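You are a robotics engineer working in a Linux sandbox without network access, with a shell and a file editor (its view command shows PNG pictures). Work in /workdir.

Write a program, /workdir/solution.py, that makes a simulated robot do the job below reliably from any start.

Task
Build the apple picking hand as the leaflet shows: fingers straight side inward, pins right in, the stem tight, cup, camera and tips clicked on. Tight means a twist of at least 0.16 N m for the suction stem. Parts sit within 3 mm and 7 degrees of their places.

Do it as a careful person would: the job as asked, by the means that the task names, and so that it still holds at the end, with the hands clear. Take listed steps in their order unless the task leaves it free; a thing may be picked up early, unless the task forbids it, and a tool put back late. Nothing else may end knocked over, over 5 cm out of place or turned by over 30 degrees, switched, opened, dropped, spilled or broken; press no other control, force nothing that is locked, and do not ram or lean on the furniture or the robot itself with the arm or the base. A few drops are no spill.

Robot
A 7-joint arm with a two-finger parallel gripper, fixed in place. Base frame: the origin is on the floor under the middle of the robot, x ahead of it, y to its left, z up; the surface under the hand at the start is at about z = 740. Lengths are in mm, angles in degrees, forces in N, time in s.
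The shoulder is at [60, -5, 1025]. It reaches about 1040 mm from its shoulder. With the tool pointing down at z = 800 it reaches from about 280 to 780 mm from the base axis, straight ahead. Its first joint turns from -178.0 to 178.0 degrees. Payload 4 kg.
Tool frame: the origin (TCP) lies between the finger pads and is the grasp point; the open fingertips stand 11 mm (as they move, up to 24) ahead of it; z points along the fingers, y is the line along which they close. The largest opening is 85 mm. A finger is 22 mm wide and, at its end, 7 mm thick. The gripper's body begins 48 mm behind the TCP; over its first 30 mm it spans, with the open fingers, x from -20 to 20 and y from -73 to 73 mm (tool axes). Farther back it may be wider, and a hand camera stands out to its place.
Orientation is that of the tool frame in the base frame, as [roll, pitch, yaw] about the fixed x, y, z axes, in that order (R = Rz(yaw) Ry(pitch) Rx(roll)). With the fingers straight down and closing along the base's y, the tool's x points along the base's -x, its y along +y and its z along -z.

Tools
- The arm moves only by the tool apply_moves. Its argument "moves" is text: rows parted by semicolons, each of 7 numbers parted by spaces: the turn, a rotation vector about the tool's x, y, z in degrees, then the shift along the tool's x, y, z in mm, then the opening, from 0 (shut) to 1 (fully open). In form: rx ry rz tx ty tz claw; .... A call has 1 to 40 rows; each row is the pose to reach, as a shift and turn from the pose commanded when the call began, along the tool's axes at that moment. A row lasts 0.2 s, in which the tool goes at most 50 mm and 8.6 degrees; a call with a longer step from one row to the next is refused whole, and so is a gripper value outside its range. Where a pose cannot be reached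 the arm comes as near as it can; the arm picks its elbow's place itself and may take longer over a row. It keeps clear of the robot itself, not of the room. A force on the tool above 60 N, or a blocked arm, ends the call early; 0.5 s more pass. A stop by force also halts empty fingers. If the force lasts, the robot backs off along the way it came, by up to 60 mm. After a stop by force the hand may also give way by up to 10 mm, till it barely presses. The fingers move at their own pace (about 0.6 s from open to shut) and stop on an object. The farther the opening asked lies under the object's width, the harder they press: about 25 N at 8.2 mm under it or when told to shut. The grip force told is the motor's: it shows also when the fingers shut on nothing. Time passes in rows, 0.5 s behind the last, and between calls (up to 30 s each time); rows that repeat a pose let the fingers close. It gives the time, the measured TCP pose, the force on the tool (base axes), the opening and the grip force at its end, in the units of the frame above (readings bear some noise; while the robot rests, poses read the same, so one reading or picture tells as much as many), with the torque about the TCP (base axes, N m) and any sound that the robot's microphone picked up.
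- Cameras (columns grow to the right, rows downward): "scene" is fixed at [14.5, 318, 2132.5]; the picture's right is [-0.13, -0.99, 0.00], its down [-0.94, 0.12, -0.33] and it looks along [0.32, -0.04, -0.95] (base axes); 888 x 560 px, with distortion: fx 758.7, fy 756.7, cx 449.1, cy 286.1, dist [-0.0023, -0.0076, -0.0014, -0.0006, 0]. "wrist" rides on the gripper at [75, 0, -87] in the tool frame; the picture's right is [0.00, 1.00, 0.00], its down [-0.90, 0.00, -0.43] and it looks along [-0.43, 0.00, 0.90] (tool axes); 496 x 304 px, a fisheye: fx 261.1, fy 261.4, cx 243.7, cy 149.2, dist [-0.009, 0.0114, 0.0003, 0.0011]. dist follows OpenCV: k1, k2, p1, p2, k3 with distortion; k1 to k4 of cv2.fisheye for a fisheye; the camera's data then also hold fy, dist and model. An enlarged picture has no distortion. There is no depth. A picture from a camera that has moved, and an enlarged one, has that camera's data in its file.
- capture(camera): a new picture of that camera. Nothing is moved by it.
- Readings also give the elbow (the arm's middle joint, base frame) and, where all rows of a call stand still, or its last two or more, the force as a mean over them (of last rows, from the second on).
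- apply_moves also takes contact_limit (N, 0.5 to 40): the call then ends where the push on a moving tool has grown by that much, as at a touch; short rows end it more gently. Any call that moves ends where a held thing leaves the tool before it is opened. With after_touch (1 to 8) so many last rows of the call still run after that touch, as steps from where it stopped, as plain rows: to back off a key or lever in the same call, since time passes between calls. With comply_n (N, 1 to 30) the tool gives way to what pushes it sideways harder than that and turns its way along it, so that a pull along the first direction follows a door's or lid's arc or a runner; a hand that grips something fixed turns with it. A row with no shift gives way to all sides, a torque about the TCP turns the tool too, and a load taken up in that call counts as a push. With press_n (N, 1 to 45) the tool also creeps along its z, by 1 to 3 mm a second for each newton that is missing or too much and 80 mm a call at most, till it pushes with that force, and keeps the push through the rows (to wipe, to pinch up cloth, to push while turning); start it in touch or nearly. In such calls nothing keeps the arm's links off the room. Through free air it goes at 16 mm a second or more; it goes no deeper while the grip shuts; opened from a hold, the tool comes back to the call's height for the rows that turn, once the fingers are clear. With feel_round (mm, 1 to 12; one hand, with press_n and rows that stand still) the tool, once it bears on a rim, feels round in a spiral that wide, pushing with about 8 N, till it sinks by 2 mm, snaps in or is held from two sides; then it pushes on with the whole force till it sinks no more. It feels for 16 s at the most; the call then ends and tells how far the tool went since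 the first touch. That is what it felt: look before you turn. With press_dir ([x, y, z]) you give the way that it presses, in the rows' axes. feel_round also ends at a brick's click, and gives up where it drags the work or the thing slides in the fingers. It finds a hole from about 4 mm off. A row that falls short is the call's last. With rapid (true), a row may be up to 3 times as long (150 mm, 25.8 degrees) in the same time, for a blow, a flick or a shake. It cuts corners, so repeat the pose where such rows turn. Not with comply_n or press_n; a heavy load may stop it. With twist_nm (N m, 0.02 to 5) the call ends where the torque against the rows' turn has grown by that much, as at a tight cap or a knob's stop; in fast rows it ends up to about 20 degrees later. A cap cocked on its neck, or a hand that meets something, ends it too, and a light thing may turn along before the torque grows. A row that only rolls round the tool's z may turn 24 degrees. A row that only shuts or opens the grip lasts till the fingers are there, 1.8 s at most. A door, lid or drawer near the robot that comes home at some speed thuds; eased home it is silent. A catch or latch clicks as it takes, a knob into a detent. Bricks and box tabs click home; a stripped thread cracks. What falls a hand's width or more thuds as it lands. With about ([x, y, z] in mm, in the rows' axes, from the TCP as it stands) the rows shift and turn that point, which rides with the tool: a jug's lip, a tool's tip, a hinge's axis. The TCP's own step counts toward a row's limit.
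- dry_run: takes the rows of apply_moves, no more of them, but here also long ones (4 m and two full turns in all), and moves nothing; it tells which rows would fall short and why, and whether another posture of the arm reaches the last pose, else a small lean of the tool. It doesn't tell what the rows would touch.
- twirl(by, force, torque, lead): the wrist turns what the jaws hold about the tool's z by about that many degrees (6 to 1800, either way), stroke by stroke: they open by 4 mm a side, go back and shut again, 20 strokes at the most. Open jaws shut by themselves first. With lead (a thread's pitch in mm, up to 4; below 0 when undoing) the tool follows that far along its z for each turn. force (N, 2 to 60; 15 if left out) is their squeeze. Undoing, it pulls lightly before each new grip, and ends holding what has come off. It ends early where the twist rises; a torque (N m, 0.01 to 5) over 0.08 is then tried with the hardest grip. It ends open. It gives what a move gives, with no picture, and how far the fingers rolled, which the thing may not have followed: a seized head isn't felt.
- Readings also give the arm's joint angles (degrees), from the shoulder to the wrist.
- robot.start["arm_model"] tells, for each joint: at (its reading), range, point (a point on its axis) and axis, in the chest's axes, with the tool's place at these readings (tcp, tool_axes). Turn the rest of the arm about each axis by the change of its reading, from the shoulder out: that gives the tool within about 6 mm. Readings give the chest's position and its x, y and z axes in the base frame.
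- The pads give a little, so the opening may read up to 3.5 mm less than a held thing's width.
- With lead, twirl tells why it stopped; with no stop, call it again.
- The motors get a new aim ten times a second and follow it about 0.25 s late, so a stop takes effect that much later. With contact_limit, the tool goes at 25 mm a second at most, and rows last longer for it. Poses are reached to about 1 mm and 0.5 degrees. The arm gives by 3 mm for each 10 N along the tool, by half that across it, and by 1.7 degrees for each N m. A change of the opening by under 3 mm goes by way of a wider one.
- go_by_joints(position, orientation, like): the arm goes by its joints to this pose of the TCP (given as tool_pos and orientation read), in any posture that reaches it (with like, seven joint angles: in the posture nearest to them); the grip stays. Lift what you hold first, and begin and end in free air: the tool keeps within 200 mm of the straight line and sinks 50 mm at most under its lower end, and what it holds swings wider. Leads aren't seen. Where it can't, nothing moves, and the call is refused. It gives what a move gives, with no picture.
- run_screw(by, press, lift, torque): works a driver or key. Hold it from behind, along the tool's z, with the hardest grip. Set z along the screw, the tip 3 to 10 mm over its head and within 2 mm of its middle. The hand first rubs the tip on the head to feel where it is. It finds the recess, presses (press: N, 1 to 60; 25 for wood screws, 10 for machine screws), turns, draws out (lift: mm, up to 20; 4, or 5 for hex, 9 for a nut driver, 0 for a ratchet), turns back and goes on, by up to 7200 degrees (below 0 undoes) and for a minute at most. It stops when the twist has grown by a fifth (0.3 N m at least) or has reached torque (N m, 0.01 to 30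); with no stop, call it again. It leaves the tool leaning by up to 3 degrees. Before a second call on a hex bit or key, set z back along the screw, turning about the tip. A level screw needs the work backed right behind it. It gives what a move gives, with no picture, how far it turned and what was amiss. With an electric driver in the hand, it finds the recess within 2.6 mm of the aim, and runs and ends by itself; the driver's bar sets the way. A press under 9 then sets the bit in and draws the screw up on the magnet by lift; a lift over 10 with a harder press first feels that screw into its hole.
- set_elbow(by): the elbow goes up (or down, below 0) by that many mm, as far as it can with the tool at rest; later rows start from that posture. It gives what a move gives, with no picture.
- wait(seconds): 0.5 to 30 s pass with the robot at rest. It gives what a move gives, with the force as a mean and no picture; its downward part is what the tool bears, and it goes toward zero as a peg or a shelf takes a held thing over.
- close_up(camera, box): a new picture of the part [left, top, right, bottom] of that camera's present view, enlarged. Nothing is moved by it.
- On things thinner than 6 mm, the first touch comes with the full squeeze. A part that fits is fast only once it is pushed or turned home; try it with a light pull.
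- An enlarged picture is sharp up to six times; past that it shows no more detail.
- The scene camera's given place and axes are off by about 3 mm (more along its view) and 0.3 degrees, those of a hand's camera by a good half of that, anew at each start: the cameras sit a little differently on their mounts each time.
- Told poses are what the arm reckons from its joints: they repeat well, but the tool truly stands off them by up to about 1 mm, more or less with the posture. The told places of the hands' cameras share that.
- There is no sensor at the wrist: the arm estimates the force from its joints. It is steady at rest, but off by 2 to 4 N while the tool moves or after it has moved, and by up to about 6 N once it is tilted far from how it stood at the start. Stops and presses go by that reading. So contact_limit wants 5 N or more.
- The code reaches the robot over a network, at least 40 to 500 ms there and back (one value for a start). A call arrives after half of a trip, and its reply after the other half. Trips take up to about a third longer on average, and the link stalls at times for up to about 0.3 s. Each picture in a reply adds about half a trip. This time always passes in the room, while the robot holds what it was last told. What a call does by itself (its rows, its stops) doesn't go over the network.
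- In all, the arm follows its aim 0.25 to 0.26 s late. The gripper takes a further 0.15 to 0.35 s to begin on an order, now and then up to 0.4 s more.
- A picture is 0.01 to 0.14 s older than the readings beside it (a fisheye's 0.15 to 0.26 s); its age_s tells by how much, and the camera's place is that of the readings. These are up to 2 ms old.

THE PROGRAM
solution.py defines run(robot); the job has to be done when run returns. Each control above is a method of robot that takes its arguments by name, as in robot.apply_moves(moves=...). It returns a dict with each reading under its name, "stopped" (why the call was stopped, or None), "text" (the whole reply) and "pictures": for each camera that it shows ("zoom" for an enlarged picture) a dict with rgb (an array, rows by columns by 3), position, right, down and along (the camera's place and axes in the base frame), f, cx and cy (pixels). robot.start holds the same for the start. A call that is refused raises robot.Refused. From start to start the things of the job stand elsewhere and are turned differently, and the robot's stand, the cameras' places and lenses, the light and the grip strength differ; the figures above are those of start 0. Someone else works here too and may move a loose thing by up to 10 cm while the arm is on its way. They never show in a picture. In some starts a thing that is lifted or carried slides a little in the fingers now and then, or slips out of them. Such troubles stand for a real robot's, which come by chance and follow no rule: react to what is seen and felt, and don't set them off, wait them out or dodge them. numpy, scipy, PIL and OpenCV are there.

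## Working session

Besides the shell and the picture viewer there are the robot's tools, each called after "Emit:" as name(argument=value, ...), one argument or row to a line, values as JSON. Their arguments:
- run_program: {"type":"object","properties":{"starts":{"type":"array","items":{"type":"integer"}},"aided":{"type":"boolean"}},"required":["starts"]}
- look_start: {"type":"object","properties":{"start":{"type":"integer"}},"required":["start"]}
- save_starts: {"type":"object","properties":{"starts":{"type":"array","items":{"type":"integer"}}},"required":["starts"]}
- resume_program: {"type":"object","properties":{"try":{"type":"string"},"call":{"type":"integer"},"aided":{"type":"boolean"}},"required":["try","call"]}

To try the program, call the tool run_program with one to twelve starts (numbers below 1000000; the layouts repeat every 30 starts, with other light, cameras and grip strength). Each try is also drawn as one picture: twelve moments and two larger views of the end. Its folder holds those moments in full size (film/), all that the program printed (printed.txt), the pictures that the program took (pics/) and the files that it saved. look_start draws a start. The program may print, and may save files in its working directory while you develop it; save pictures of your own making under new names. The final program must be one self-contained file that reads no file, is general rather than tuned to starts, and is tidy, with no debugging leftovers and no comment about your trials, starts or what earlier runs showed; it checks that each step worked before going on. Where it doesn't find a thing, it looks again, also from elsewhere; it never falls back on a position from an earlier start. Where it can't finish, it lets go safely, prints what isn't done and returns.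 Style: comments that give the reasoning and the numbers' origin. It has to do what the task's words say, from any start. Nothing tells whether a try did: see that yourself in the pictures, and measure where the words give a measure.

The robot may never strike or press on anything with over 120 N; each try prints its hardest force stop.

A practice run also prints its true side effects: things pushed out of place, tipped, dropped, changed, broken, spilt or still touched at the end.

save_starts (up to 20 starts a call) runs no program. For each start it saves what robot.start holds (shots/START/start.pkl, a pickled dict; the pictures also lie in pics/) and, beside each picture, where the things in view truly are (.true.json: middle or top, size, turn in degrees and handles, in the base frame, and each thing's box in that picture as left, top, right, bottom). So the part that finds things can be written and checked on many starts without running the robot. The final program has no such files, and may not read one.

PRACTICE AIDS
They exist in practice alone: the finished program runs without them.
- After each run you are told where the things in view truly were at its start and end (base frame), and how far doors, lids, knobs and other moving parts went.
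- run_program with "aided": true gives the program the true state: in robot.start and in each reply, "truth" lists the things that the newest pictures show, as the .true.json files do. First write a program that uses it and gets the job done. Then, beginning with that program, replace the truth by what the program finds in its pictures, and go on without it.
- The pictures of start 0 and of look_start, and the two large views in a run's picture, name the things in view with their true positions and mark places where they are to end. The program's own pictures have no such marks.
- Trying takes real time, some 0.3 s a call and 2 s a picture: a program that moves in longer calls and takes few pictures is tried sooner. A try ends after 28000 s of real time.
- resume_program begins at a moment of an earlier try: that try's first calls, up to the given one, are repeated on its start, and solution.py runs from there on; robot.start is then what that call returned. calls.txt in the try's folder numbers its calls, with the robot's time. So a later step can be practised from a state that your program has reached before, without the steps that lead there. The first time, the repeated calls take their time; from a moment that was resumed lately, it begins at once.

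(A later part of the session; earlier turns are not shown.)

```bash
cd /workdir/dev; ls; cat build.sh; wc -l src/*; cat src/10_geom.py src/20_models.py
```

```text
base.py
build.sh
cal0.pkl
col.py
crop.py
dimfit.py
e1.py
e2.py
e3.py
e4.py
e5.py
e6.py
e7.py
e8.py
ed.py
f1.py
f2.py
f3.py
geom_old.py
lg.sh
lib.py
mont.py
rect.py
replay.py
show.py
src
src_016
src_018
stats.py
t.py
t10.py
t11.py
t12.py
t13.py
t14.py
t15.py
t16.py
t5.py
t6.py
t7.py
t8.py
t9.py
tail.py
tc.py
tf.py
tg.py
th.py
tn.py
tp.py
ts.py
tt.py
worst.py
x_drop.py
x_pin.py
x_pin2.py
#!/bin/bash
cd /workdir/dev
if [ "$1" = final ]; then cat src/*.py > ../solution.py; else cat src/*.py tail.py $1 > ../solution.py; fi
python3 -c "import ast;ast.parse(open('../solution.py').read())" && wc -l ../solution.py
   222 src/10_geom.py
   167 src/20_models.py
   311 src/30_vision.py
   302 src/40_world.py
   236 src/50_arm.py
   278 src/60_plan.py
   563 src/70_task.py
  2079 total
import collections
import contextlib
import functools
import itertools

import cv2
import numpy as np
from scipy.spatial import ConvexHull
from scipy.spatial.transform import Rotation

# --------------------------------------------------------------------------------------
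# Geometry. Poses are 4 x 4 matrices; lengths are in mm and angles in degrees.
# --------------------------------------------------------------------------------------
X, Y, Z = np.eye(3)


def unit(v):
    return v / (np.linalg.norm(v, axis=-1, keepdims=True) + 1e-18)


def dot(a, b):
    return (a * b).sum(axis=-1)


def wrap(angle):
    return (angle + 180.0) % 360.0 - 180.0


def heading(v):
    return np.degrees(np.arctan2(v[1], v[0]))


def angle_between(a, b):
    return np.degrees(np.arccos(np.clip(unit(a) @ unit(b), -1, 1)))


def shift(v):
    pose = np.eye(4)
    pose[:3, 3] = v
    return pose


def turn(rotvec):
    pose = np.eye(4)
    pose[:3, :3] = cv2.Rodrigues(np.radians(np.asarray(rotvec, float)))[0]
    return pose


def turn_of(pose):
    return Rotation.from_matrix(pose[:3, :3]).as_rotvec(degrees=True)


def turn_about(point, rotvec):
    return shift(point) @ turn(rotvec) @ shift(-np.asarray(point))


def turn_onto(a, b):
    """The shortest turn that takes direction a to direction b."""
    return unit(np.cross(a, b) + 1e-9 * Y) * angle_between(a, b)


def frame(y, z, origin):
    pose = shift(origin)
    pose[:3, :3] = np.c_[np.cross(y, z), y, z]
    return pose


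def inverse(pose):
    back = np.eye(4)
    back[:3, :3] = pose[:3, :3].T
    back[:3, 3] = -pose[:3, :3].T @ pose[:3, 3]
    return back


def place(pose, points):
    return np.asarray(points, float) @ pose[:3, :3].T + pose[:3, 3]


def apart(a, b):
    """The distance and the angle between two poses."""
    return np.linalg.norm(a[:3, 3] - b[:3, 3]), np.linalg.norm(turn_of(inverse(a) @ b))


def blend(a, b, t):
    """The pose a share t of the way from a to b."""
    pose = a @ turn(t * turn_of(inverse(a) @ b))
    pose[:3, 3] = (1 - t) * a[:3, 3] + t * b[:3, 3]
    return pose


def between(a, b, step, step_angle=7.0):
    """Poses along the straight way from a (left out) to b."""
    length, angle = apart(a, b)
    count = int(max(length / step, angle / step_angle)) + 1
    return [blend(a, b, (k + 1) / count) for k in range(count)]


def grid(reach, step, u=X, v=Y):
    """Offsets that cover a square in the plane of u and v."""
    ticks = np.arange(-int(reach / step), int(reach / step) + 1) * step
    return (ticks[:, None, None] * u + ticks[None, :, None] * v).reshape(-1, 3)


def box(x, y, z):
    """Corners of a box; each side is a (low, high) pair or a half width."""
    spans = [(-s, s) if np.isscalar(s) else s for s in (x, y, z)]
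    return np.array(list(itertools.product(*spans)), float)


def ring(radius, z, sides=36):
    a = np.arange(sides) * 2 * np.pi / sides
    return np.c_[radius * np.cos(a), radius * np.sin(a), np.full(sides, z)]


def outermost(points, way):
    """The middle of those points that lie farthest along a direction, give or take 1 mm."""
    return points[points @ way > (points @ way).max() - 1].mean(axis=0)


def lathe(*profile, sides=36):
    """Corners of a convex turned solid, from (radius, z) pairs."""
    return np.vstack([ring(radius, z, sides) for radius, z in profile])


class Shape:
    """A body made of convex solids: it tells its outline, what it hides and how near it is.

    solids bear the body's colour. Those in trim are of another stuff and their edges count
    less. Those in plain only hide and obstruct. marks are closed lines on flat faces
    (points, face normal), such as the rim of a hole.
    """

    def __init__(self, solids, trim=(), plain=(), marks=(), spacing=1.2):
        self.solids = [np.asarray(s, float) for s in (*solids, *trim, *plain)]
        self.painted_corners = np.vstack(solids)
        self.corners = np.vstack(self.solids)
        self.middle = (self.corners.min(0) + self.corners.max(0)) / 2
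        self.radius = np.linalg.norm(self.corners - self.middle, axis=1).max()
        planes, edges = [], []
        for k, solid in enumerate(self.solids):
            hull = ConvexHull(solid)
            planes.append(np.unique(np.round(hull.equations, 4), axis=0))
            normals = hull.equations[:, :3]
            for (a, corner), b in np.ndenumerate(hull.neighbors):
                if a < b and normals[a] @ normals[b] < 0.99999:
                    edges.append((*solid[np.delete(hull.simplices[a], corner)], normals[a], normals[b], k))
        for points, normal in marks:
            edges += [(a, b, normal, normal, 0) for a, b in zip(points, np.roll(points, 1, axis=0))]
        self.planes = np.vstack(planes)
        self.first_plane = np.cumsum([0] + [len(p) for p in planes[:-1]])

        start, end, one, other, owner = map(np.array, zip(*edges))
        counts = np.maximum(1, np.round(np.linalg.norm(end - start, axis=1) / spacing)).astype(int)
        edge = np.repeat(np.arange(len(edges)), counts)
        share = np.concatenate([(np.arange(n) + 0.5) / n for n in counts])[:, None]
        self.points = start[edge] + share * (end - start)[edge]
        self.tangents = unit(end - start)[edge]
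        self.faces = np.stack([one, other], axis=1)[edge]
        self.sharp = ((one * other).sum(axis=1) < 0.5)[edge] | (one == other).all(axis=1)[edge]
        self.painted, self.drawn = owner[edge] < len(solids), owner[edge] < len(solids) + len(trim)
        # Two convex solids can only meet along an edge of one of them, so a thinned set of edge
        # points serves to test for collisions.
        points = np.vstack([self.corners, self.points])
        self.probes = points[np.unique(np.round(points / 3.5), axis=0, return_index=True)[1]]

    def distance(self, points, within):
        """The least distance of the points from the body, up to within; below 0 inside it."""
        low, high = self.corners.min(0) - within, self.corners.max(0) + within
        points = points[((points > low) & (points < high)).all(axis=1)]
        heights = points @ self.planes[:, :3].T + self.planes[:, 3]
        return np.maximum.reduceat(heights, self.first_plane, axis=1).min(initial=within)

    def hides(self, points, eye, grow=-0.08):
        """Whether the sight line from each point to the eye runs through one of the solids."""
        hidden = np.linalg.norm(np.cross(self.middle - eye, unit(points - eye)), axis=1) < self.radius + 3
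        points = points[hidden]
        heights = points @ self.planes[:, :3].T + self.planes[:, 3] - grow
        rates = (eye - points) @ self.planes[:, :3].T
        rates[np.abs(rates) < 1e-9] = 1e-9
        crossing = -heights / rates
        enter = np.maximum.reduceat(np.where(rates < 0, crossing, 0), self.first_plane, axis=1)
        leave = np.minimum.reduceat(np.where(rates > 0, crossing, 1), self.first_plane, axis=1)
        hidden[hidden] = (np.maximum(enter, 0) < np.minimum(leave, 1)).any(axis=1)
        return hidden

    def outline(self, eye, most):
        """Indices of the edge points seen from eye, and for those on a rim the way out of the body."""
        sight = unit(eye - self.points)
        facing = np.einsum('nkj,nj->nk', self.faces, sight)
        rim = (facing > 0).sum(axis=1) == 1
        pick = np.flatnonzero(self.drawn & (rim | (self.sharp & (facing > 0.1).all(axis=1))))
        pick = pick[::len(pick) // most + 1]
        pick = pick[~self.hides(self.points[pick], eye)]
        outward = unit(np.cross(self.tangents[pick], sight[pick]))
        side = np.sign(np.einsum('nkj,nj->n', self.faces[pick], outward)) * rim[pick]
        return pick, outward * side[:, None]


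class Body:
    """A shape at a pose."""

    def __init__(self, shape, pose):
        self.shape, self.pose = shape, pose

    @property
    def middle(self):
        return place(self.pose, self.shape.middle)

    @property
    def heights(self):
        return place(self.pose, self.shape.corners)[:, 2]

    def hides(self, points, eye, grow):
        back = inverse(self.pose)
        return self.shape.hides(place(back, points), place(back, eye), grow)

    def touches(self, other, margin):
        if np.linalg.norm(self.middle - other.middle) > self.shape.radius + other.shape.radius + margin:
            return False
        across = inverse(other.pose) @ self.pose
        return (other.shape.distance(place(across, self.shape.probes), margin) < margin
                or self.shape.distance(place(inverse(across), other.shape.probes), margin) < margin)


# --------------------------------------------------------------------------------------
# The kit and the hand. Sizes were measured in enlarged pictures taken from several sides.
# A part's own frame has its origin at the end that goes in first and z pointing back out.
# --------------------------------------------------------------------------------------
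TABLE_Z = 740.0                         # as told; the palm's measured height then corrects it
DISC_HEIGHT = 52.0                      # the palm's disc top, its origin, over the table
FINGER_BEARINGS = (60, 180, 300)        # of the finger sockets, counted from the camera's socket
SLOT_OFFSETS = (-50, 0, 50)             # of the three slots along either rack
ROUND = range(0, 360, 15)               # turns about z that leave a round part the same
LINK = 57.15                            # the gripper's finger link, on whose arc the pads move


class Kind:
    """What is known of a sort of thing.

    downs: the directions, in its own frame, that can point at the table; the handiest first.
    twins: turns about its z that leave it the same.
    grips: (turn of the grip's frame, width between the pads, lowest z for the pads); the pads
        close along that frame's y. Under that z they would foul the seat.
    hauls: more such grips, which only serve to fetch it out from where it has fallen.
    seats: its places in the palm's frame. depth: how far it goes in or on from the first touch.
    slots: for a rack, the poses of the parts that it holds, which are of the kind content.
    """

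    def __init__(self, name, colour, shape, downs=(-Z,), twins=(0,), grips=(), hauls=(), seats=(),
                 depth=0.0, content=None, slots=()):
        self.name, self.colour, self.shape, self.grips, self.hauls = name, colour, shape, grips, hauls
        self.seats, self.depth, self.content, self.slots = seats, depth, content, slots
        self.round = twins is ROUND
        self.hue = 'cream' if colour == 'pale' else colour      # what sets it off from the palm
        self.twins = np.array([turn(Z * angle) for angle in twins])
        tilts = [turn(turn_onto(np.array(down, float), -Z)) for down in downs]
        self.rests = [shift(-Z * place(tilt, shape.corners)[:, 2].min()) @ tilt for tilt in tilts]


@functools.lru_cache(maxsize=None)
def stocked(rack, numbers):
    """The shape of a rack with parts in the slots of these numbers, and those parts' coloured corners."""
    slots, part = [rack.slots[number] for number in numbers], rack.content.shape
    return (Shape(rack.shape.solids + [place(slot, solid) for slot in slots for solid in part.solids], spacing=2),
            np.vstack([place(slot, part.painted_corners) for slot in slots]))


def bevelled_box(x, y, low, high, bevel):
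    inner = (low + bevel, high - bevel)
    return np.vstack([box(x, y - bevel, inner), box(x - bevel, y, inner),
                      box(x - bevel, y - bevel, (low, high))])


def hole(centre, normal, radius):
    return place(shift(centre) @ turn(turn_onto(Z, normal)), ring(radius, 0, 24)), normal


def end_to_end(length, angles=(0,)):
    """Grips with a pad on either end of a part, reaching 4 mm past its axis."""
    return [(shift(Z * length / 2) @ turn(Z * angle) @ turn(X * side), length, -4) for angle in angles for side in (90, -90)]


def palm_shape():
    sockets = [turn(Z * bearing) for bearing in FINGER_BEARINGS]
    disc, neck = lathe((60, -10), (60, 0), sides=72), lathe((10.5, 0), (10.5, 33))
    pin_holes = [hole(place(socket, (radius, 0, 10)), side * socket[:3, 0], 3)
                 for socket in sockets for radius, side in ((34.6, -1), (57.4, 1))]
    return Shape([disc, neck] + [place(socket, box((34.6, 57.4), 13.4, (0, 25))) for socket in sockets],
                 trim=[box((36.6, 53.4), 10.4, (0, 12)), box(54.5, 54.5, (-DISC_HEIGHT, -45))],
                 plain=[lathe((22, -45), (22, -10), sides=12)],
                 marks=[hole(33 * Z, Z, 7.6)] + pin_holes, spacing=2)


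def leaflet_shape():
    """A board 420 mm wide that leans back on a prop; the origin is under its lower edge."""
    board = [(152 * t + depth, side, 264 * t + 1)
             for t in np.linspace(0, 1, 9) for side in (-210, -70, 70, 210) for depth in (0, 3)]
    prop = [(x, side, z) for x, z in ((10, 0), (192, 0), (156, 255)) for side in (-200, 200)]
    return Shape([board], plain=[prop], spacing=5)


FILTER = Kind('air filter', 'pale', Shape([lathe((5, 0), (6, 1), (6, 25), (5, 26))]),
              downs=(-Z, X), twins=ROUND, grips=[(np.eye(4), 12, 17)], hauls=end_to_end(26),
              seats=[shift(19 * Z)], depth=14)
STEM = Kind('suction stem', 'green',
            Shape([lathe((16, 0), (16, 19.5), (13.9, 24.4)), lathe((4.45, 24.4), (4.45, 35), (3.5, 36))],
                  marks=[hole(0 * Z, -Z, 11.5)]),
            downs=(-Z, X), twins=ROUND, grips=[(np.eye(4), 31, 5), (shift(20 * Z) @ turn(180 * Y), 31, 3)],
            hauls=end_to_end(36), seats=[shift(25 * Z)], depth=20)
CUP = Kind('suction cup', 'orange',
           Shape([lathe((12, 0), (12, 11)), lathe((12, 11), (17, 17), (13, 21)),
                  lathe((13, 21), (17, 25), (13, 29)), lathe((13, 29), (20, 38))]),
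           downs=(-Z, (1, 0, -0.14), Z), twins=ROUND,
           grips=[(np.eye(4), 39, 24), (shift(38 * Z) @ turn(180 * Y), 35, 8)],
           hauls=end_to_end(38), seats=[shift(50 * Z)], depth=11)
CAMERA = Kind('camera', 'dark',
              Shape([bevelled_box(13.7, 8, 10, 30, 1.6)], trim=[lathe((6, 30), (6, 35)), box(6, 4, (0, 10))]),
              downs=(-Z, Y, X, Z), twins=(0, 180),
              grips=[(turn(90 * Z), 28, 15), (np.eye(4), 16, 15), (shift(35 * Z) @ turn(180 * Y), 16, 10)],
              hauls=end_to_end(35, (0, 90)), seats=[shift((45, 0, 2)) @ turn(90 * Z)], depth=10)
# A finger's straight side faces its -x, so these seats have it inward. Its second grip is across
# the straight and the sloped side, which meet at 10.7 degrees.
FINGER = Kind('finger', 'blue',
              Shape([np.vstack([box((-7, 20), 11, (26, 26)), box(7, 8, (95, 95))]), box(7, 9, (0, 26)),
                     lathe((4.5, 95), (4.5, 104.5), (3, 106))]),
              downs=(-X, (1, 0, 0.19), (0, 1, 0.043), (0, -1, 0.043)),
              grips=[(turn(angle * Z), 18.4, 68) for angle in (0, 180)]
              + [(shift(8.9 * X) @ turn(-5.35 * Y) @ turn(angle * Z), 19, 68) for angle in (90, 270)],
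              hauls=[(shift(26 * Z) @ turn(180 * Y) @ turn(angle * Z), 14 if angle % 180 else 18, 3)
                     for angle in (0, 90, 180, 270)]
              + [(shift(40 * Z) @ turn(flip * Y) @ turn(angle * Z), 21.5, -10)
                 for flip in (0, 180) for angle in (0, 180)],
              seats=[turn(Z * bearing) @ shift(46 * X) for bearing in FINGER_BEARINGS], depth=25)
PIN = Kind('pin', 'red',
           Shape([lathe((6.5, 26), (6.5, 41), (5.1, 43))], trim=[lathe((0.7, 0), (2.5, 3), (2.5, 26))]),
           downs=(X, Z), twins=ROUND, grips=[(np.eye(4), 13, 30), (shift(43 * Z) @ turn(180 * Y), 13, 5)],
           hauls=end_to_end(43),
           seats=[turn(Z * bearing) @ shift((31.4, 0, 10)) @ turn(90 * Y) for bearing in FINGER_BEARINGS],
           depth=26)
TIP = Kind('finger tip', 'yellow', Shape([lathe((9.5, 0), (9.5, 13.5), (8.95, 17.9), (6.5, 21.8), (3, 23.4))]),
           downs=(-Z, X), twins=ROUND, grips=[(np.eye(4), 19, 3), (shift(18 * Z) @ turn(180 * Y), 19, 3)],
           hauls=end_to_end(23.4),
           seats=[seat @ shift(95 * Z) for seat in FINGER.seats], depth=11)
PARTS = (FILTER, STEM, CUP, CAMERA, FINGER, PIN, TIP)       # in the leaflet's order

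PALM = Kind('palm', 'silver', palm_shape())
LEAFLET = Kind('leaflet', 'pale', leaflet_shape())
HOLDER = Kind('camera holder', None, Shape([box(25, 25, (0, 12)), box(10.4, 8.4, (12, 24))], spacing=2))
FINGER_RACK = Kind('finger rack', None,
                   Shape([box(80, 30, (0, 12))] + [box(10.8, 12.8, (12, 28)) + X * x for x in SLOT_OFFSETS],
                         spacing=2),
                   content=FINGER, depth=16,
                   slots=[shift((x, 0, 12)) @ turn(Z * angle) for angle in (0, 180) for x in SLOT_OFFSETS])
# The pins' heads hang down by 3 degrees in the play of their holes.
PIN_RACK = Kind('pin rack', None,
                Shape([box(30, 75, (0, 12))] + [box((1, 23), 12, (12, 44.2)) + Y * y for y in SLOT_OFFSETS],
                      spacing=2),
                content=PIN, depth=26, slots=[shift((25, y, 35)) @ turn(-93 * Y) for y in SLOT_OFFSETS])


def fingertip(opening):
    """How far the fingertips stand ahead of the TCP."""
    return np.sqrt(LINK ** 2 - (opening / 2 - 5.5) ** 2) - 31.3


def link(a, b, radius, half_width):
    """A bar of the gripper between two joints, given by their (y, z) in the tool frame."""
    return np.array([(x, y + dy, z + dz) for y, z in (a, b) for dy, dz, _ in ring(radius, 0, 8)
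                     for x in (-half_width, half_width)])


@functools.lru_cache(maxsize=200)
def jaws_shape(opening):
    inner, tip = opening / 2, fingertip(opening)
    corner = [(6 + 5 * np.cos(a), tip - 5 + 5 * np.sin(a)) for a in np.radians([0, 30, 60, 90])]
    pad = np.array([(side * x, y, z) for x, z in corner + [(11, tip - 37.5)]
                    for side in (-1, 1) for y in (inner, inner + 6.65)])
    knuckle, outer_joint = (inner + 7.5, tip - 46), (inner + 25.5, tip - 52)
    bones = [box(7.5, (inner + 6.5, inner + 13.5), (tip - 45, tip - 6)), link(knuckle, (13, -79), 7, 20),
             link(knuckle, outer_joint, 7, 14), link(outer_joint, (58, -66 - opening / 4), 8, 14)]
    body = np.vstack([box(17, 20, (-50, -50)), box(20, 42, (-85, -85))])
    mirror = np.array([1, -1, 1])
    return Shape([pad, pad * mirror], plain=bones + [bone * mirror for bone in bones] + [body], spacing=1.5)


# What rides behind the jaws, drawn 4 mm too large: the wrist, its fittings and the camera.
WRIST = Shape([lathe((42, -85), (42, -140), sides=16), lathe((52, -140), (52, -365), sides=16),
               box((-58, -27), 20, (-127, -82)), box((60, 102), 16, (-123, -81)),
               box((30, 90), 16, (-142, -110)), box((28, 81), 49, (-172, -138))], spacing=6)
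```

```bash
cd /workdir/dev; cat src/30_vision.py
```

```text
# --------------------------------------------------------------------------------------
# Seeing. Colour tells where to look for a thing; its pose comes from laying its shape's
# edges on the picture's edges, since the cameras give no depth.
# --------------------------------------------------------------------------------------
EDGE_FLOOR = 3.5        # grey levels per pixel: a weaker edge is lost in the pictures' grain
LIKELY = 0.35           # a match this good is kept clear of and worth a closer look
SURE = 0.6              # a match this good is the thing
TABLE_COLOUR = np.float32([0.55, 0.426, 0.345])     # its red, green and blue in neutral light


def colour_masks(rgb):
    """Where each of the kit's colours shows. The brown table is the yardstick for light and cast."""
    smooth = cv2.GaussianBlur(rgb, (0, 0), 0.8).astype(np.float32) / 255
    hue, sat, val = cv2.split(cv2.cvtColor(smooth, cv2.COLOR_RGB2HSV))
    table = ((hue < 40) | (hue > 350)) & (sat > 0.15) & (sat < 0.6) & (val > 0.15)
    if table.mean() > 0.05:
        smooth *= TABLE_COLOUR / np.median(smooth[table], axis=0)
    hue, sat, val = cv2.split(cv2.cvtColor(smooth, cv2.COLOR_RGB2HSV))
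    bluish, light = (hue > 170) & (hue < 330), val > 0.75 * TABLE_COLOUR[0]
    pale = (sat < 0.22) & light
    grey = (sat < 0.22) | (bluish & (sat < 0.35))       # bare metal mirrors the sky
    # The filter is about 8 % warmer than the palm around it; in the hand's shadow both are bluer.
    warmth = (smooth[..., 0] + 0.02) / (smooth[..., 2] + 0.02)
    around = cv2.blur(warmth * pale, (120, 120)) / (cv2.blur(np.float32(pale), (120, 120)) + 1e-6)
    cream = (sat < 0.25) & (val > 0.22) & (warmth > 1.045 * np.median(np.append(warmth[pale], 1)))
    return {'yellow': (hue > 38) & (hue < 68) & (sat > 0.53) & (val > 0.1),
            'green': (hue > 118) & (hue < 175) & (sat > 0.4) & (val > 0.05),
            'blue': (hue > 200) & (hue < 240) & (sat > 0.5) & (val > 0.12),
            'red': ((hue > 335) | (hue < 8)) & (sat > 0.52) & (val > 0.12),
            'orange': (hue > 9) & (hue < 32) & (sat > 0.54) & (val > 0.2),
            'brown': ((hue < 50) | (hue > 330)) & (sat > 0.1),
            'grey': grey,
            'silver': grey & light,
            'pale': pale,
            'cream': cream | (pale & (warmth > 1.04 * around)),
            'dark': ~light & (bluish | (sat < 0.2) | (val < 0.165)) & (sat < 0.55)}


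def blobs(mask, bridge=5):
    """The patches of a mask as convex polygons, the largest first; gaps under bridge pixels don't part them."""
    mask = cv2.morphologyEx(mask.astype(np.uint8), cv2.MORPH_OPEN, np.ones((3, 3), np.uint8))
    _, labels = cv2.connectedComponents(cv2.dilate(mask, np.ones((bridge, bridge), np.uint8)))
    groups = collections.defaultdict(list)
    for contour in cv2.findContours(mask, cv2.RETR_EXTERNAL, cv2.CHAIN_APPROX_SIMPLE)[0]:
        groups[labels[contour[0, 0, 1], contour[0, 0, 0]]].append(contour)
    hulls = [cv2.convexHull(np.vstack(group))[:, 0].astype(np.float32) for group in groups.values()]
    return sorted((hull for hull in hulls if cv2.contourArea(hull) > 8), key=cv2.contourArea, reverse=True)


def centroid(polygon):
    moments = cv2.moments(polygon)
    return np.float32([moments['m10'], moments['m01']]) / np.float32(moments['m00'] + 1e-9)


class View:
    """An enlarged picture, which has no distortion, and the pose of its camera."""

    def __init__(self, picture, pose, screens):
        self.rgb, self.pose = np.asarray(picture['rgb'], np.uint8), pose
        self.screens = screens          # the robot's own bodies, which hide things
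        self.focal, self.centre = picture['f'], np.array([picture['cx'], picture['cy']])
        self.size = np.array(self.rgb.shape[1::-1])
        self.smooth = cv2.GaussianBlur(self.rgb.astype(np.float32), (0, 0), 0.9)
        self.masks = colour_masks(self.rgb)
        # The edges' directions as doubled angles, so that light-to-dark and dark-to-light agree,
        # while grain averages out to nothing. Strong edges count no more than plain ones.
        gx, gy = (cv2.Sobel(self.smooth, -1, *order, scale=0.125) for order in ((1, 0), (0, 1)))
        doubled = np.dstack([(gx * gx - gy * gy).sum(axis=2), 2 * (gx * gy).sum(axis=2)])
        strength = (gx * gx + gy * gy).sum(axis=2, keepdims=True) + (1.5 * EDGE_FLOOR) ** 2
        self.grain = cv2.GaussianBlur(doubled / strength, (0, 0), 1.2)

    @property
    def eye(self):
        return self.pose[:3, 3]

    def project(self, points):
        local = (points - self.eye) @ self.pose[:3, :3]
        return self.centre + self.focal * local[..., :2] / np.maximum(local[..., 2:], 1.0)

    def cast(self, pixel, height):
        """The point at that height which shows at this pixel."""
        ray = self.pose[:3, :3] @ np.append((pixel - self.centre) / self.focal, 1)
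        return self.eye + ray * (height - self.eye[2]) / min(ray[2], -0.05)

    def scale(self, point):
        """Pixels per mm at this point."""
        return self.focal / np.linalg.norm(point - self.eye)

    def frames(self, pixels):
        return ((pixels > 3) & (pixels < self.size - 4)).all(axis=-1)

    def read(self, image, pixels):
        column, row = np.moveaxis(np.clip(pixels + 0.5, 0, self.size - 1).astype(int), -1, 0)
        return image[row, column]

    def hull(self, points):
        """The convex polygon of pixels that these points span, or None if they are behind the camera."""
        points = points[(points - self.eye) @ self.pose[:3, 2] > 15]
        return cv2.convexHull(self.project(points).astype(np.float32))[:, 0] if len(points) else None

    def cover(self, bodies, grow=3):
        """The pixels that these bodies take up when grown by so many mm."""
        canvas = np.zeros(self.rgb.shape[:2], np.uint8)
        for points in (place(body.pose, solid) for body in bodies for solid in body.shape.solids):
            hull = self.hull(points)
            if hull is not None:
                hull = np.round(hull).astype(np.int32)
                cv2.fillConvexPoly(canvas, hull, 1)
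                cv2.polylines(canvas, [hull], True, 1, 1 + int(2 * grow * self.scale(points.mean(axis=0))))
        return canvas > 0

    def lay_on(self, blob, corners, pose):
        """Shift a pose over the table till these corners of it show centred on the blob.

        Gives the share by which the two then overlap, and the new pose.
        """
        centre = place(pose, corners).mean(axis=0)
        target = self.cast(centroid(blob), centre[2])
        pose = shift(target - centre) @ pose
        hull = self.hull(place(pose, corners))
        if hull is not None:
            pose = shift(target - self.cast(centroid(hull), centre[2])) @ pose
        return self.overlap(blob, place(pose, corners)), pose

    def overlap(self, blob, points):
        hull = self.hull(points)
        if hull is None or len(hull) < 3:
            return 0.0
        shared = cv2.intersectConvexConvex(hull, blob)[0]
        return shared / (cv2.contourArea(blob) + cv2.contourArea(hull) - shared)

    def edges(self, body, others, most=900):
        return Edges(self, body, others, most)

    def sweep(self, shape, poses, offsets, others, colour=None):
        """Of all these poses with all these offsets, the one whose edges the picture shows best."""
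        best, best_score = poses[0], -np.inf
        for pose in poses:
            edges = self.edges(Body(shape, pose), others, most=200)
            pixels = self.project(edges.points + offsets[:, None])
            nx, ny = edges.normals.T
            doubled = np.c_[nx * nx - ny * ny, 2 * nx * ny]
            votes = (self.read(self.grain, pixels) * doubled).sum(axis=2)
            if colour:
                votes += 0.5 * edges.bounds(self.masks[colour], pixels)
            scores = (votes * self.frames(pixels)).sum(axis=1) / (len(edges.points) + 10)
            if scores.max() > best_score:
                best, best_score = shift(offsets[scores.argmax()]) @ pose, scores.max()
        return best

    def fit(self, body, others, play, axes=None, start=None, swell=0.01, also=()):
        """The pose that lays the body's edges on the picture's.

        play is how far it may be from its present pose: three shifts and three turns in the
        frame axes (if left out, the base's axes through its middle). The search begins at start.
        swell is by how many pixels blur may grow or shrink the outline, which in a small thing
        would else pass for a change of distance. also are more views that it has to agree with.
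        """
        axes = shift(body.middle) if axes is None else axes
        pose = body.pose if start is None else start
        # Neighbouring edge points err alike, so the play is made to weigh as much as four.
        stiffness = 4 / np.square([*play, swell])
        for reach in (max(5, round(1.6 * self.scale(body.middle))), 4, 3, 2, 2):
            seen = [view.edges(Body(body.shape, pose), others) for view in (self, *also)]
            rows = [(*edges.gaps(reach), edges.slopes(axes), edges.painted) for edges in seen if len(edges.points) >= 12]
            if not rows:
                break
            gaps, found, slopes, painted = map(np.concatenate, zip(*rows))
            moved = inverse(axes) @ pose @ inverse(body.pose) @ axes
            so_far, step = np.r_[moved[:3, 3], turn_of(moved), 0], np.zeros(7)
            for _ in range(10):
                misses = (gaps - slopes @ step) / max(reach / 4, 0.5)
                weighted = slopes.T * found * np.where(painted, 1, 0.3) / (1 + misses ** 2)
                step = np.linalg.solve(weighted @ slopes + np.diag(stiffness),
                                       weighted @ gaps - stiffness * so_far)
            pose = axes @ shift(step[:3]) @ turn(step[3:6]) @ inverse(axes) @ pose
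        return pose

    def match(self, body, others, colour=None, way=None):
        """From 0 to 1, how well the picture bears the body out: by its edges and its colour.

        With way, a direction, just those parts of its outline count that tell where along it it is.
        """
        edges = self.edges(body, others)
        if len(edges.points) < 12:
            return 0.0
        gaps, found = edges.gaps(3)
        weights = np.ones(len(gaps))
        if way is not None:
            weights = edges.border * dot(edges.normals, unit(self.project(edges.points + way) - edges.pixels)) ** 2 + 1e-3
        support = np.average(found & (np.abs(gaps) < max(1.2, 0.4 * self.scale(body.middle))), weights=weights)
        if colour is None or edges.border.sum() < 8:
            return support
        return np.sqrt(support * np.average(edges.bounds(self.masks[colour], edges.pixels), weights=weights * edges.border))


class Edges:
    """The points on a body's edges that a view should show, past the robot and the other bodies."""

    def __init__(self, view, body, others, most):
        shape, self.view, self.body = body.shape, view, body
        pick, outward = shape.outline(place(inverse(body.pose), view.eye), most)
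        points = place(body.pose, shape.points[pick])
        seen = view.frames(view.project(points))
        for other in (*view.screens, *others):
            if seen.any():
                seen[seen] = ~other.hides(points[seen], view.eye, grow=-0.3)
        self.share_seen = (seen & shape.painted[pick]).sum() / max(shape.painted[pick].sum(), 1)
        pick, self.points = pick[seen], points[seen]
        self.outward, self.painted = outward[seen] @ body.pose[:3, :3].T, shape.painted[pick]
        self.pixels = view.project(self.points)
        ahead = view.project(place(body.pose, shape.points[pick] + 0.1 * shape.tangents[pick]))
        self.along = unit(ahead - self.pixels)
        self.normals = self.along[:, ::-1] * (1, -1)

    def step_out(self):
        """A step that gets clear of an edge's blur, and of the shading at a round rim."""
        return self.outward * max(2.5 / self.view.scale(self.body.middle), 1.5)

    def border(self):
        """Which points lie on the border of the body's coloured patch."""
        outside = ~self.body.hides(self.beyond(self.points + self.step_out), self.view.eye, grow=0)
        return self.painted & self.outward.any(axis=1) & outside

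    def beyond(self, points):
        return points + unit(points - self.view.eye) * 2 * self.body.shape.radius

    def bounds(self, mask, pixels):
        """Whether each border point, if it showed at pixels, has the mask inside it and not outside."""
        step = self.view.project(self.points + self.step_out) - self.pixels
        return self.border & self.view.read(mask, pixels - step) & ~self.view.read(mask, pixels + step)

    def slopes(self, axes):
        """How many pixels each point goes along its normal as the body shifts, turns about axes or swells."""
        arms = self.points - axes[:3, 3]
        motions = [*axes[:3, :3].T, *(np.radians(np.cross(axis, arms)) for axis in axes[:3, :3].T),
                   self.outward / self.view.scale(self.body.middle)]
        return np.stack([dot(self.view.project(self.points + 0.01 * motion) - self.pixels, self.normals) / 0.01
                         for motion in motions], axis=1)

    def gaps(self, reach):
        """How many pixels along its normal each point is from an edge, and whether there is one."""
        ticks = np.arange(-reach - 1, reach + 1.01, 0.5)
        line = self.pixels[:, None] + ticks[:, None] * self.normals[:, None]
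        profile = sum(cv2.remap(self.view.smooth, (line + aside * self.along[:, None]).astype(np.float32),
                                None, cv2.INTER_CUBIC, borderMode=cv2.BORDER_REPLICATE)
                      for aside in (-1.5, 0, 1.5)) / 3
        slope = np.linalg.norm(profile[:, 2:] - profile[:, :-2], axis=2)
        before, here, after, ticks = slope[:, :-2], slope[:, 1:-1], slope[:, 2:], ticks[2:-2]
        peaks = (here > before) & (here >= after) & (here > EDGE_FLOOR)
        merit = peaks * np.minimum(here, 25) * np.exp(-0.5 * (ticks / reach) ** 2)
        at = np.arange(len(merit)), merit.argmax(axis=1)
        bend = np.minimum(before[at] - 2 * here[at] + after[at], -1e-3)
        return ticks[at[1]] + np.clip(0.25 * (before[at] - after[at]) / bend, -0.5, 0.5), peaks[at]


def triangulate(patches, heights):
    """Points where the sight lines through blobs meet, the surest first, each with its (view, blob) pairs.

    patches gives the blobs of each view; heights are those at which a thing can be.
    """
    meetings = []
    for first, seed in ((view, blob) for view in patches for blob in patches[view]):
        points = np.array([first.cast(centroid(seed), height) for height in heights])
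        misses = {view: np.linalg.norm(view.project(points)[:, None] - [centroid(blob) for blob in found], axis=2)
                  / view.scale(points[0]) for view, found in patches.items() if found}
        # A half-hidden finger's blob is 25 mm off its middle; anything farther is another thing.
        total = sum(np.minimum(miss.min(axis=1), 25) for miss in misses.values())
        at = total.argmin()
        pairs = [(view, patches[view][miss[at].argmin()]) for view, miss in misses.items() if miss[at].min() < 25]
        if len(pairs) > 1 and all(np.linalg.norm(points[at] - point) > 8 for _, point, _ in meetings):
            meetings.append((total[at], points[at], pairs))
    return [meeting[1:] for meeting in sorted(meetings, key=lambda meeting: meeting[0])]


def poses_by_outline(kind, point, pairs):
    """Poses near point, turned any way at all, in which a part fills the blobs of several views best.

    Each tangent of a blob spans a plane with the eye, which the body has to touch from inside.
    """
    normals, eyes = [], []
    for (view, blob), way in itertools.product(pairs, ring(1, 0, sides=24)[:, :2]):
        normals.append(view.pose[:3, :3] @ unit(np.append(way, -((blob - view.centre) @ way).max() / view.focal)))
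        eyes.append(view.eye)
    normals, corners = np.array(normals), kind.shape.painted_corners
    centre = corners.mean(axis=0)

    def settle(pose):
        for tolerance in np.geomspace(20, 1.5, 14):
            middle, points = place(pose, centre), place(pose, corners)
            touching = points[(points @ normals.T).argmax(axis=0)]
            beyond = dot(touching - eyes, normals)
            # Where it is partly hidden, a body may well reach beyond its blob.
            weights = 1 / (1 + (beyond / np.where(beyond > 0, tolerance, 2 * tolerance)) ** 2)
            slopes = np.c_[normals, np.radians(np.cross(touching - middle, normals))]
            step = np.linalg.solve(slopes.T * weights @ slopes + 0.02 * np.eye(6), -slopes.T * weights @ beyond)
            pose = shift(step[:3]) @ turn_about(middle, step[3:]) @ pose
        return weights.sum(), pose

    starts = Rotation.random(150, random_state=0).as_rotvec(degrees=True)
    poses = []
    for _, pose in sorted((settle(shift(point) @ turn(start) @ shift(-centre)) for start in starts),
                          key=lambda pair: -pair[0]):
        if all((angle_between(pose[:3, 2], other[:3, 2]) if kind.round else apart(pose, other)[1]) > 12
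               for other in poses):
            poses.append(pose)
    return poses[:20]
```

```bash
cd /workdir/dev; cat src/40_world.py
```

```text
# --------------------------------------------------------------------------------------
# What stands where. Every picture checks all the things that it shows and adds new ones,
# so parts that were moved or dropped are found just as they were at first.
# --------------------------------------------------------------------------------------
class Thing(Body):
    """Something on the table. host is the rack or the palm that it sits in, seat its place on the palm."""

    def __init__(self, kind, pose, height, host=None):
        super().__init__(kind.shape, pose)
        self.kind, self.host, self.seat = kind, host, None
        self.height = height        # of its origin over the table; one picture can't tell it well
        self.up = pose[2, :3]       # in its own frame; each fit sets out from this, lest the errors add up
        self.score, self.scale = 0.0, 0.0       # how well and at how many pixels per mm it was seen
        self.view = None                        # the view that last showed it
        self.tumbled = False                    # whether its pose took several views to find
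        self.fast = self.checked = False        # once seated: clicked or screwed tight; seen to be home

    @property
    def upright(self):
        return abs(self.pose[2, 2]) > 0.98

    @property
    def settled(self):
        """Whether its pose is beyond doubt. A leaning part can pass for a flat one with up to 0.75."""
        return self.tumbled or self.score >= (0.8 if self.host is None else SURE)

    def doubt(self):
        """After the hand has been at a loose part, it has to be found anew."""
        if self.seat is None:
            self.score, self.tumbled = LIKELY, False


class World:
    def __init__(self):
        self.things, self.table = [], TABLE_Z
        self.vacated = []       # spots of the table where parts have stood
        self.anchor = None      # the palm's pose as it was first measured closely

    def one(self, kind):
        return next((thing for thing in self.things if thing.kind is kind), None)

    @property
    def palm(self):
        return self.one(PALM)

    def loose(self, kind):
        return [thing for thing in self.things if thing.kind is kind and thing.seat is None]

    def seated(self, seat):
        return next((thing for thing in self.things if thing.seat is seat), None)

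    def free_seats(self, kind):
        return [seat for seat in kind.seats if self.seated(seat) is None]

    def missing(self, kind):
        return sum(thing.kind is kind and thing.score >= SURE for thing in self.things) < len(kind.seats)

    def besides(self, thing):
        return [other for other in self.things if other is not thing]

    def refine(self, view, thing, others, reach=10, yaws=(0,)):
        """A copy of the thing, fitted to the picture within reach of where it is taken to be."""
        kind, scale = thing.kind, view.scale(thing.middle)
        pose = turn_about(thing.middle, turn_onto(thing.pose[:3, :3] @ thing.up, Z)) @ thing.pose
        pose[2, 3] = self.table + thing.height
        others = others + [Body(kind.content.shape, pose @ slot) for slot in kind.slots]
        pose = view.sweep(kind.shape, [turn_about(thing.middle, Z * yaw) @ pose for yaw in yaws],
                          grid(reach, 1.5 / scale), others, kind.colour)
        # Seen end on, a tilt is hard to tell from a shift, so the fit is also tried without one.
        steady = thing.upright if thing.host is None else kind is PIN
        fits = []
        for tilt_play in (0.1,) if steady else (0.1, 1.5):
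            found = Thing(kind, pose, thing.height, thing.host)
            found.pose = view.fit(found, others, (3, 3, 0.3, tilt_play, tilt_play, 4))
            found.score = view.match(found, others, kind.colour if kind in PARTS else None)
            found.view, found.scale = view, scale
            fits.append(found)
        return fits[-1] if fits[-1].score > fits[0].score + 0.05 else fits[0]

    def track(self, view, thing):
        """Bring a thing's pose up to date. False if the view would show it but doesn't."""
        others = [other for other in self.besides(thing) if other.score >= SURE or other.kind not in PARTS]
        if view.edges(thing, others).share_seen < 0.5:
            return True
        found = self.refine(view, thing, others, yaws=(0,) if thing.kind.round and thing.upright else (0, -3, 3))
        closer = found.scale > 0.6 * thing.scale
        if found.score < (SURE if thing.kind in PARTS and closer and not thing.tumbled else LIKELY):
            # In its rack it may merely be hidden by one of its like that has fallen against it.
            middle = place(thing.pose, thing.shape.painted_corners.mean(axis=0))
            return thing.host is not None and view.read(view.masks[thing.kind.colour], view.project(middle))
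        if (closer and not thing.tumbled) or (found.score >= SURE and (closer or apart(found.pose, thing.pose)[0] > 5)):
            thing.pose, thing.score, thing.scale = found.pose, found.score, found.scale
        thing.view = view
        return True

    def anchor_palm(self, pose):
        """The palm is screwed down: where it seems to have shifted, the frame has, and all else with it."""
        offset = shift((pose - self.palm.pose)[:3, 3])
        for thing in self.things:
            thing.pose = offset @ thing.pose
        self.palm.pose = self.anchor = pose
        self.table = pose[2, 3] - DISC_HEIGHT

    def sight_palm(self, view):
        """Put the palm, with what is on it, where this view has it. False if the view doesn't show it well.

        The arm's error differs from posture to posture, so each step needs its own sighting.
        All of them set out from the anchor, lest their errors add up.
        """
        palm, others = Body(PALM.shape, self.anchor), self.besides(self.palm)
        start = view.sweep(palm.shape, [palm.pose], grid(5, 1.5 / view.scale(palm.middle)), others)
        palm.pose = view.fit(palm, others, (3, 3, 0.15, 0.01, 0.01, 1), start=start)
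        if view.edges(palm, others).share_seen < 0.15 or view.match(palm, others) < 0.45:
            return False
        change = palm.pose @ inverse(self.palm.pose)
        for thing in self.things:
            if thing.kind is PALM or thing.seat is not None:
                thing.pose = change @ thing.pose
        return True

    def find_fixture(self, view, kind, patches):
        """The palm by its disc, the holder by its socket, or a rack by the parts in it."""
        if kind.content:
            looks = [stocked(kind, numbers) for count in (3, 2, 1) for numbers in itertools.combinations(range(3), count)]
        else:
            looks = [(kind.shape, kind.shape.solids[kind is HOLDER])]
        height = DISC_HEIGHT * (kind is PALM)
        others = [thing for thing in self.things if thing.kind not in (kind, kind.content) and thing.score >= SURE]
        best = None
        for blob, (shape, corners) in itertools.product(patches, looks):
            upright = shift(Z * (self.table + height))
            if max(view.lay_on(blob, corners, turn(Z * yaw) @ upright)[0] for yaw in range(0, 180, 20)) < 0.3:
                continue
            laid = [view.lay_on(blob, corners, turn(Z * yaw) @ upright) for yaw in range(0, 360, 3)]
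            most = max(overlap for overlap, _ in laid)
            poses = [pose for overlap, pose in laid if overlap > 0.75 * most]
            scale = view.scale(poses[0][:3, 3])
            body = Body(shape, view.sweep(shape, poses, grid(9, 2 / scale), []))
            body.pose = view.fit(body, others, (3, 3, 0.3, 0.05, 0.05, 4))
            score = view.match(body, others)
            if score > (best.score if best else 0.5) and view.edges(body, others).share_seen > 0.6:
                best = Thing(kind, body.pose, height)
                best.score, best.scale = score, scale
                if score > 0.7:
                    break
        return best

    def find_palm(self, view):
        patches = blobs(view.masks[PALM.colour] & ~view.cover(view.screens), bridge=3)
        return self.find_fixture(view, PALM, [blob for blob in patches if self.at_hand(view, blob)])

    def at_hand(self, view, blob):
        """Whether a blob lies ahead of the robot and within its reach, unlike things on other tables."""
        arm = view.cast(centroid(blob), self.table) - SHOULDER
        return arm[0] > 0 and 200 < np.hypot(*arm[:2]) < 980

    def find_leaflet(self, view):
        """It stands behind the palm and faces the robot; its edges tell just where."""
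        ground = shift(-DISC_HEIGHT * Z) @ self.palm.pose @ shift(170 * X)
        step = 2.5 / view.scale(ground[:3, 3])
        offsets = grid(300, step)
        offsets = offsets[np.abs(offsets[:, 0]) < 90] @ ground[:3, :3].T
        pose = view.sweep(LEAFLET.shape, [ground @ turn(Z * yaw) for yaw in range(-16, 17, 2)],
                          offsets, [], LEAFLET.colour)
        return self.refine(view, Thing(LEAFLET, pose, 0.0), [], yaws=np.arange(-2, 2.1, 0.5))

    def find_part(self, view, kind, blob):
        """The likeliest way in which a part of this kind, in a rack or on the table, makes this blob."""
        corners = kind.shape.painted_corners
        others = [thing for thing in self.things if thing.score >= SURE or thing.kind not in PARTS]
        found = [self.refine(view, Thing(kind, rack.pose @ slot, slot[2, 3], rack), others, reach=4)
                 for rack in self.things if rack.kind.content is kind
                 for slot in rack.kind.slots if view.overlap(blob, place(rack.pose @ slot, corners)) > 0.12]
        found = [part for part in found
                 if not any(other.kind is kind and apart(other.pose, part.pose)[0] < 15 for other in others)]
        for rest in kind.rests:
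            if max((part.score for part in found), default=0) > (0.7 if found and found[0].host else 0.85):
                break
            alike = kind.round and abs(rest[2, 2]) > 0.98
            laid = [view.lay_on(blob, corners, shift(Z * self.table) @ turn(Z * yaw) @ rest)
                    for yaw in range(0, 360, 360 if alike else 6)]
            # A blob's shape leaves in doubt which end is which, so each quarter turn gets its chance.
            for quarter in range(0, len(laid), 15):
                overlap, pose = max(laid[quarter:quarter + 15], key=lambda pair: pair[0])
                if overlap > 0.3:
                    found.append(self.refine(view, Thing(kind, pose, rest[2, 3]), others, reach=6,
                                             yaws=(0,) if alike else (0, -4, 4, -10, 10)))
        found = [part for part in found
                 if part.host is not None or not any(part.touches(other, -2) for other in others)]
        # Where the picture is too coarse to tell, a part most likely stands as it was put out.
        return max(found, key=lambda part: part.score + 0.12 * (part.pose[2, 2] > 0.98) / part.scale, default=None)

    def find_tumbled(self, views, kind, spot):
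        """A part near spot that lies anyhow, on or against other things, from views of several sides."""
        guesses = [part for part in self.loose(kind)
                   if np.linalg.norm((part.middle - spot)[:2]) < (15 if part.settled else 60)]
        self.things = [thing for thing in self.things if thing not in guesses]
        others = [thing for thing in self.things if thing.score >= SURE or thing.kind not in PARTS]

        def rated(part):
            weights = [view.edges(part, others).share_seen + 1e-6 for view in views]
            part.score = np.average([max(view.match(part, others, colour) for colour in {kind.colour, kind.hue})
                                     for view in views], weights=weights) * min(1, sum(weights))
            return part

        def fitted(pose, play):
            for _ in range(2):
                pose = views[0].fit(Body(kind.shape, pose), others, np.repeat(play, 3), also=views[1:])
            part = Thing(kind, pose, pose[2, 3] - self.table)
            for seat in self.free_seats(kind):
                if any(np.less(apart(self.palm.pose @ seat @ twin, pose), (3, 10)).all() for twin in kind.twins):
                    part.host, part.seat = self.palm, seat
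            return part

        def possible(part):
            """One of its ends may stick in a socket, but not its middle."""
            return part.seat is not None or (part.heights.min() > self.table - 3 and all(
                other.shape.distance(place(inverse(other.pose), [part.middle]), 3) > 1 for other in others))

        def candidates(view, colour):
            known = [thing for thing in others if thing.kind is kind or colour == 'pale']
            largest = (2 * kind.shape.radius * view.scale(spot + 80 * Z)) ** 2
            return [blob for blob in self.patches(view, colour, known) if cv2.contourArea(blob) < largest][:8]

        patches = {view: [blob for colour in {kind.colour, kind.hue} for blob in candidates(view, colour)]
                   for view in views}
        meetings = [(point, pairs) for point, pairs in triangulate(patches, self.table + np.arange(4, 170, 2))
                    if np.linalg.norm((point - spot)[:2]) < 90]
        found = [fitted(pose, (3, 15)) for point, pairs in meetings[:4]
                 for pose in poses_by_outline(kind, point, pairs)]
        # It may also have fallen straight into a seat, where little of it shows.
        found += [fitted(self.palm.pose @ seat, (0.5, 0.7)) for seat in self.free_seats(kind)]
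        # A free fit always does a little better than one that keeps to the table.
        best = max(map(rated, guesses + list(filter(possible, found))),
                   key=lambda part: part.score + 0.08 * (part in guesses), default=None)
        if best is None or best.score < 0.5:        # in three views at once, that is as good as SURE in one
            return None
        best.tumbled, best.score = True, max(best.score, SURE)
        best.view, best.scale = views[-1], views[-1].scale(best.middle)
        self.things.append(best)
        return best

    def patches(self, view, colour, known, bridge=5):
        """Blobs of a colour on the table that neither the robot, the leaflet nor these things account for."""
        screened = view.cover([*view.screens, self.one(LEAFLET)], grow=5)
        found = blobs(view.masks[colour] & ~screened & ~view.cover(known), bridge)
        ground = found and view.masks['brown'] | screened | view.cover(self.things)

        def on_table(blob):
            """With table all round, unlike a leaf on the floor."""
            middle = centroid(blob)
            around = middle + ring(np.linalg.norm(blob - middle, axis=1).max() + 5, 0)[:, :2]
            return self.at_hand(view, blob) and view.read(ground, around).mean() > 0.7

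        return list(filter(on_table, found))

    def unexplained(self, view, colour, wanted, gone=(), bridge=5):
        """Any thing has pale, grey or dark spots, but only its like shares a part's hue."""
        known = [thing for thing in self.things if not (thing in gone and thing.kind is wanted)
                 and (colour in ('pale', 'grey', 'dark') or thing.kind is wanted)]
        return self.patches(view, colour, known, bridge)

    def hints(self, view, kind):
        """Spots where the view shows at least 30 square mm of a part's colour, but no part for sure."""
        doubtful = [part for part in self.loose(kind) if part.score < SURE]
        spots = [(view.cast(centroid(blob), self.table + 20), cv2.contourArea(blob))
                 for blob in self.unexplained(view, kind.colour, kind, doubtful)[:3]]
        return [spot for spot, area in spots if area > 30 * view.scale(spot) ** 2]

    def update(self, view):
        """Check the known things against the view, then account for the colours that are left over."""
        doubtful = [thing for thing in self.things if thing.kind in PARTS and thing.seat is None
                    and thing.score < SURE and view.frames(view.project(thing.middle))]
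        self.things = [thing for thing in self.things if thing not in doubtful]
        gone = [thing for thing in self.things
                if thing.kind not in (PALM, LEAFLET) and thing.seat is None and not self.track(view, thing)]
        self.things = [thing for thing in self.things if thing not in gone or thing.kind not in PARTS]

        for kind in (FINGER_RACK, PIN_RACK, FINGER, PIN, CUP, STEM, TIP, HOLDER, CAMERA, FILTER):
            if kind in PARTS:
                # Parts that overlap in the picture make one blob, which gives them up one by one.
                for _ in self.free_seats(kind):
                    count = len(self.things)
                    for blob in self.unexplained(view, kind.colour, kind, gone)[:6]:
                        part = self.find_part(view, kind, blob)
                        if part is not None and part.score > LIKELY:
                            self.things.append(part)
                    if len(self.things) == count:
                        break
            elif self.one(kind) in (None, *gone):
                if kind.content:
                    pitch = int(SLOT_OFFSETS[-1] * view.scale(view.cast(view.centre, self.table)))
                    patches = self.unexplained(view, kind.content.colour, kind, gone, pitch)
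                else:
                    patches = self.unexplained(view, 'grey', kind, gone)
                found = self.find_fixture(view, kind, patches)
                if found is not None:
                    # Whatever was taken to be in the old one, or where the new one stands, is found anew.
                    self.things = [thing for thing in self.things if kind not in (thing.kind, thing.host and thing.host.kind)
                                   and not (thing.kind in PARTS and thing.touches(found, -2))] + [found]
```

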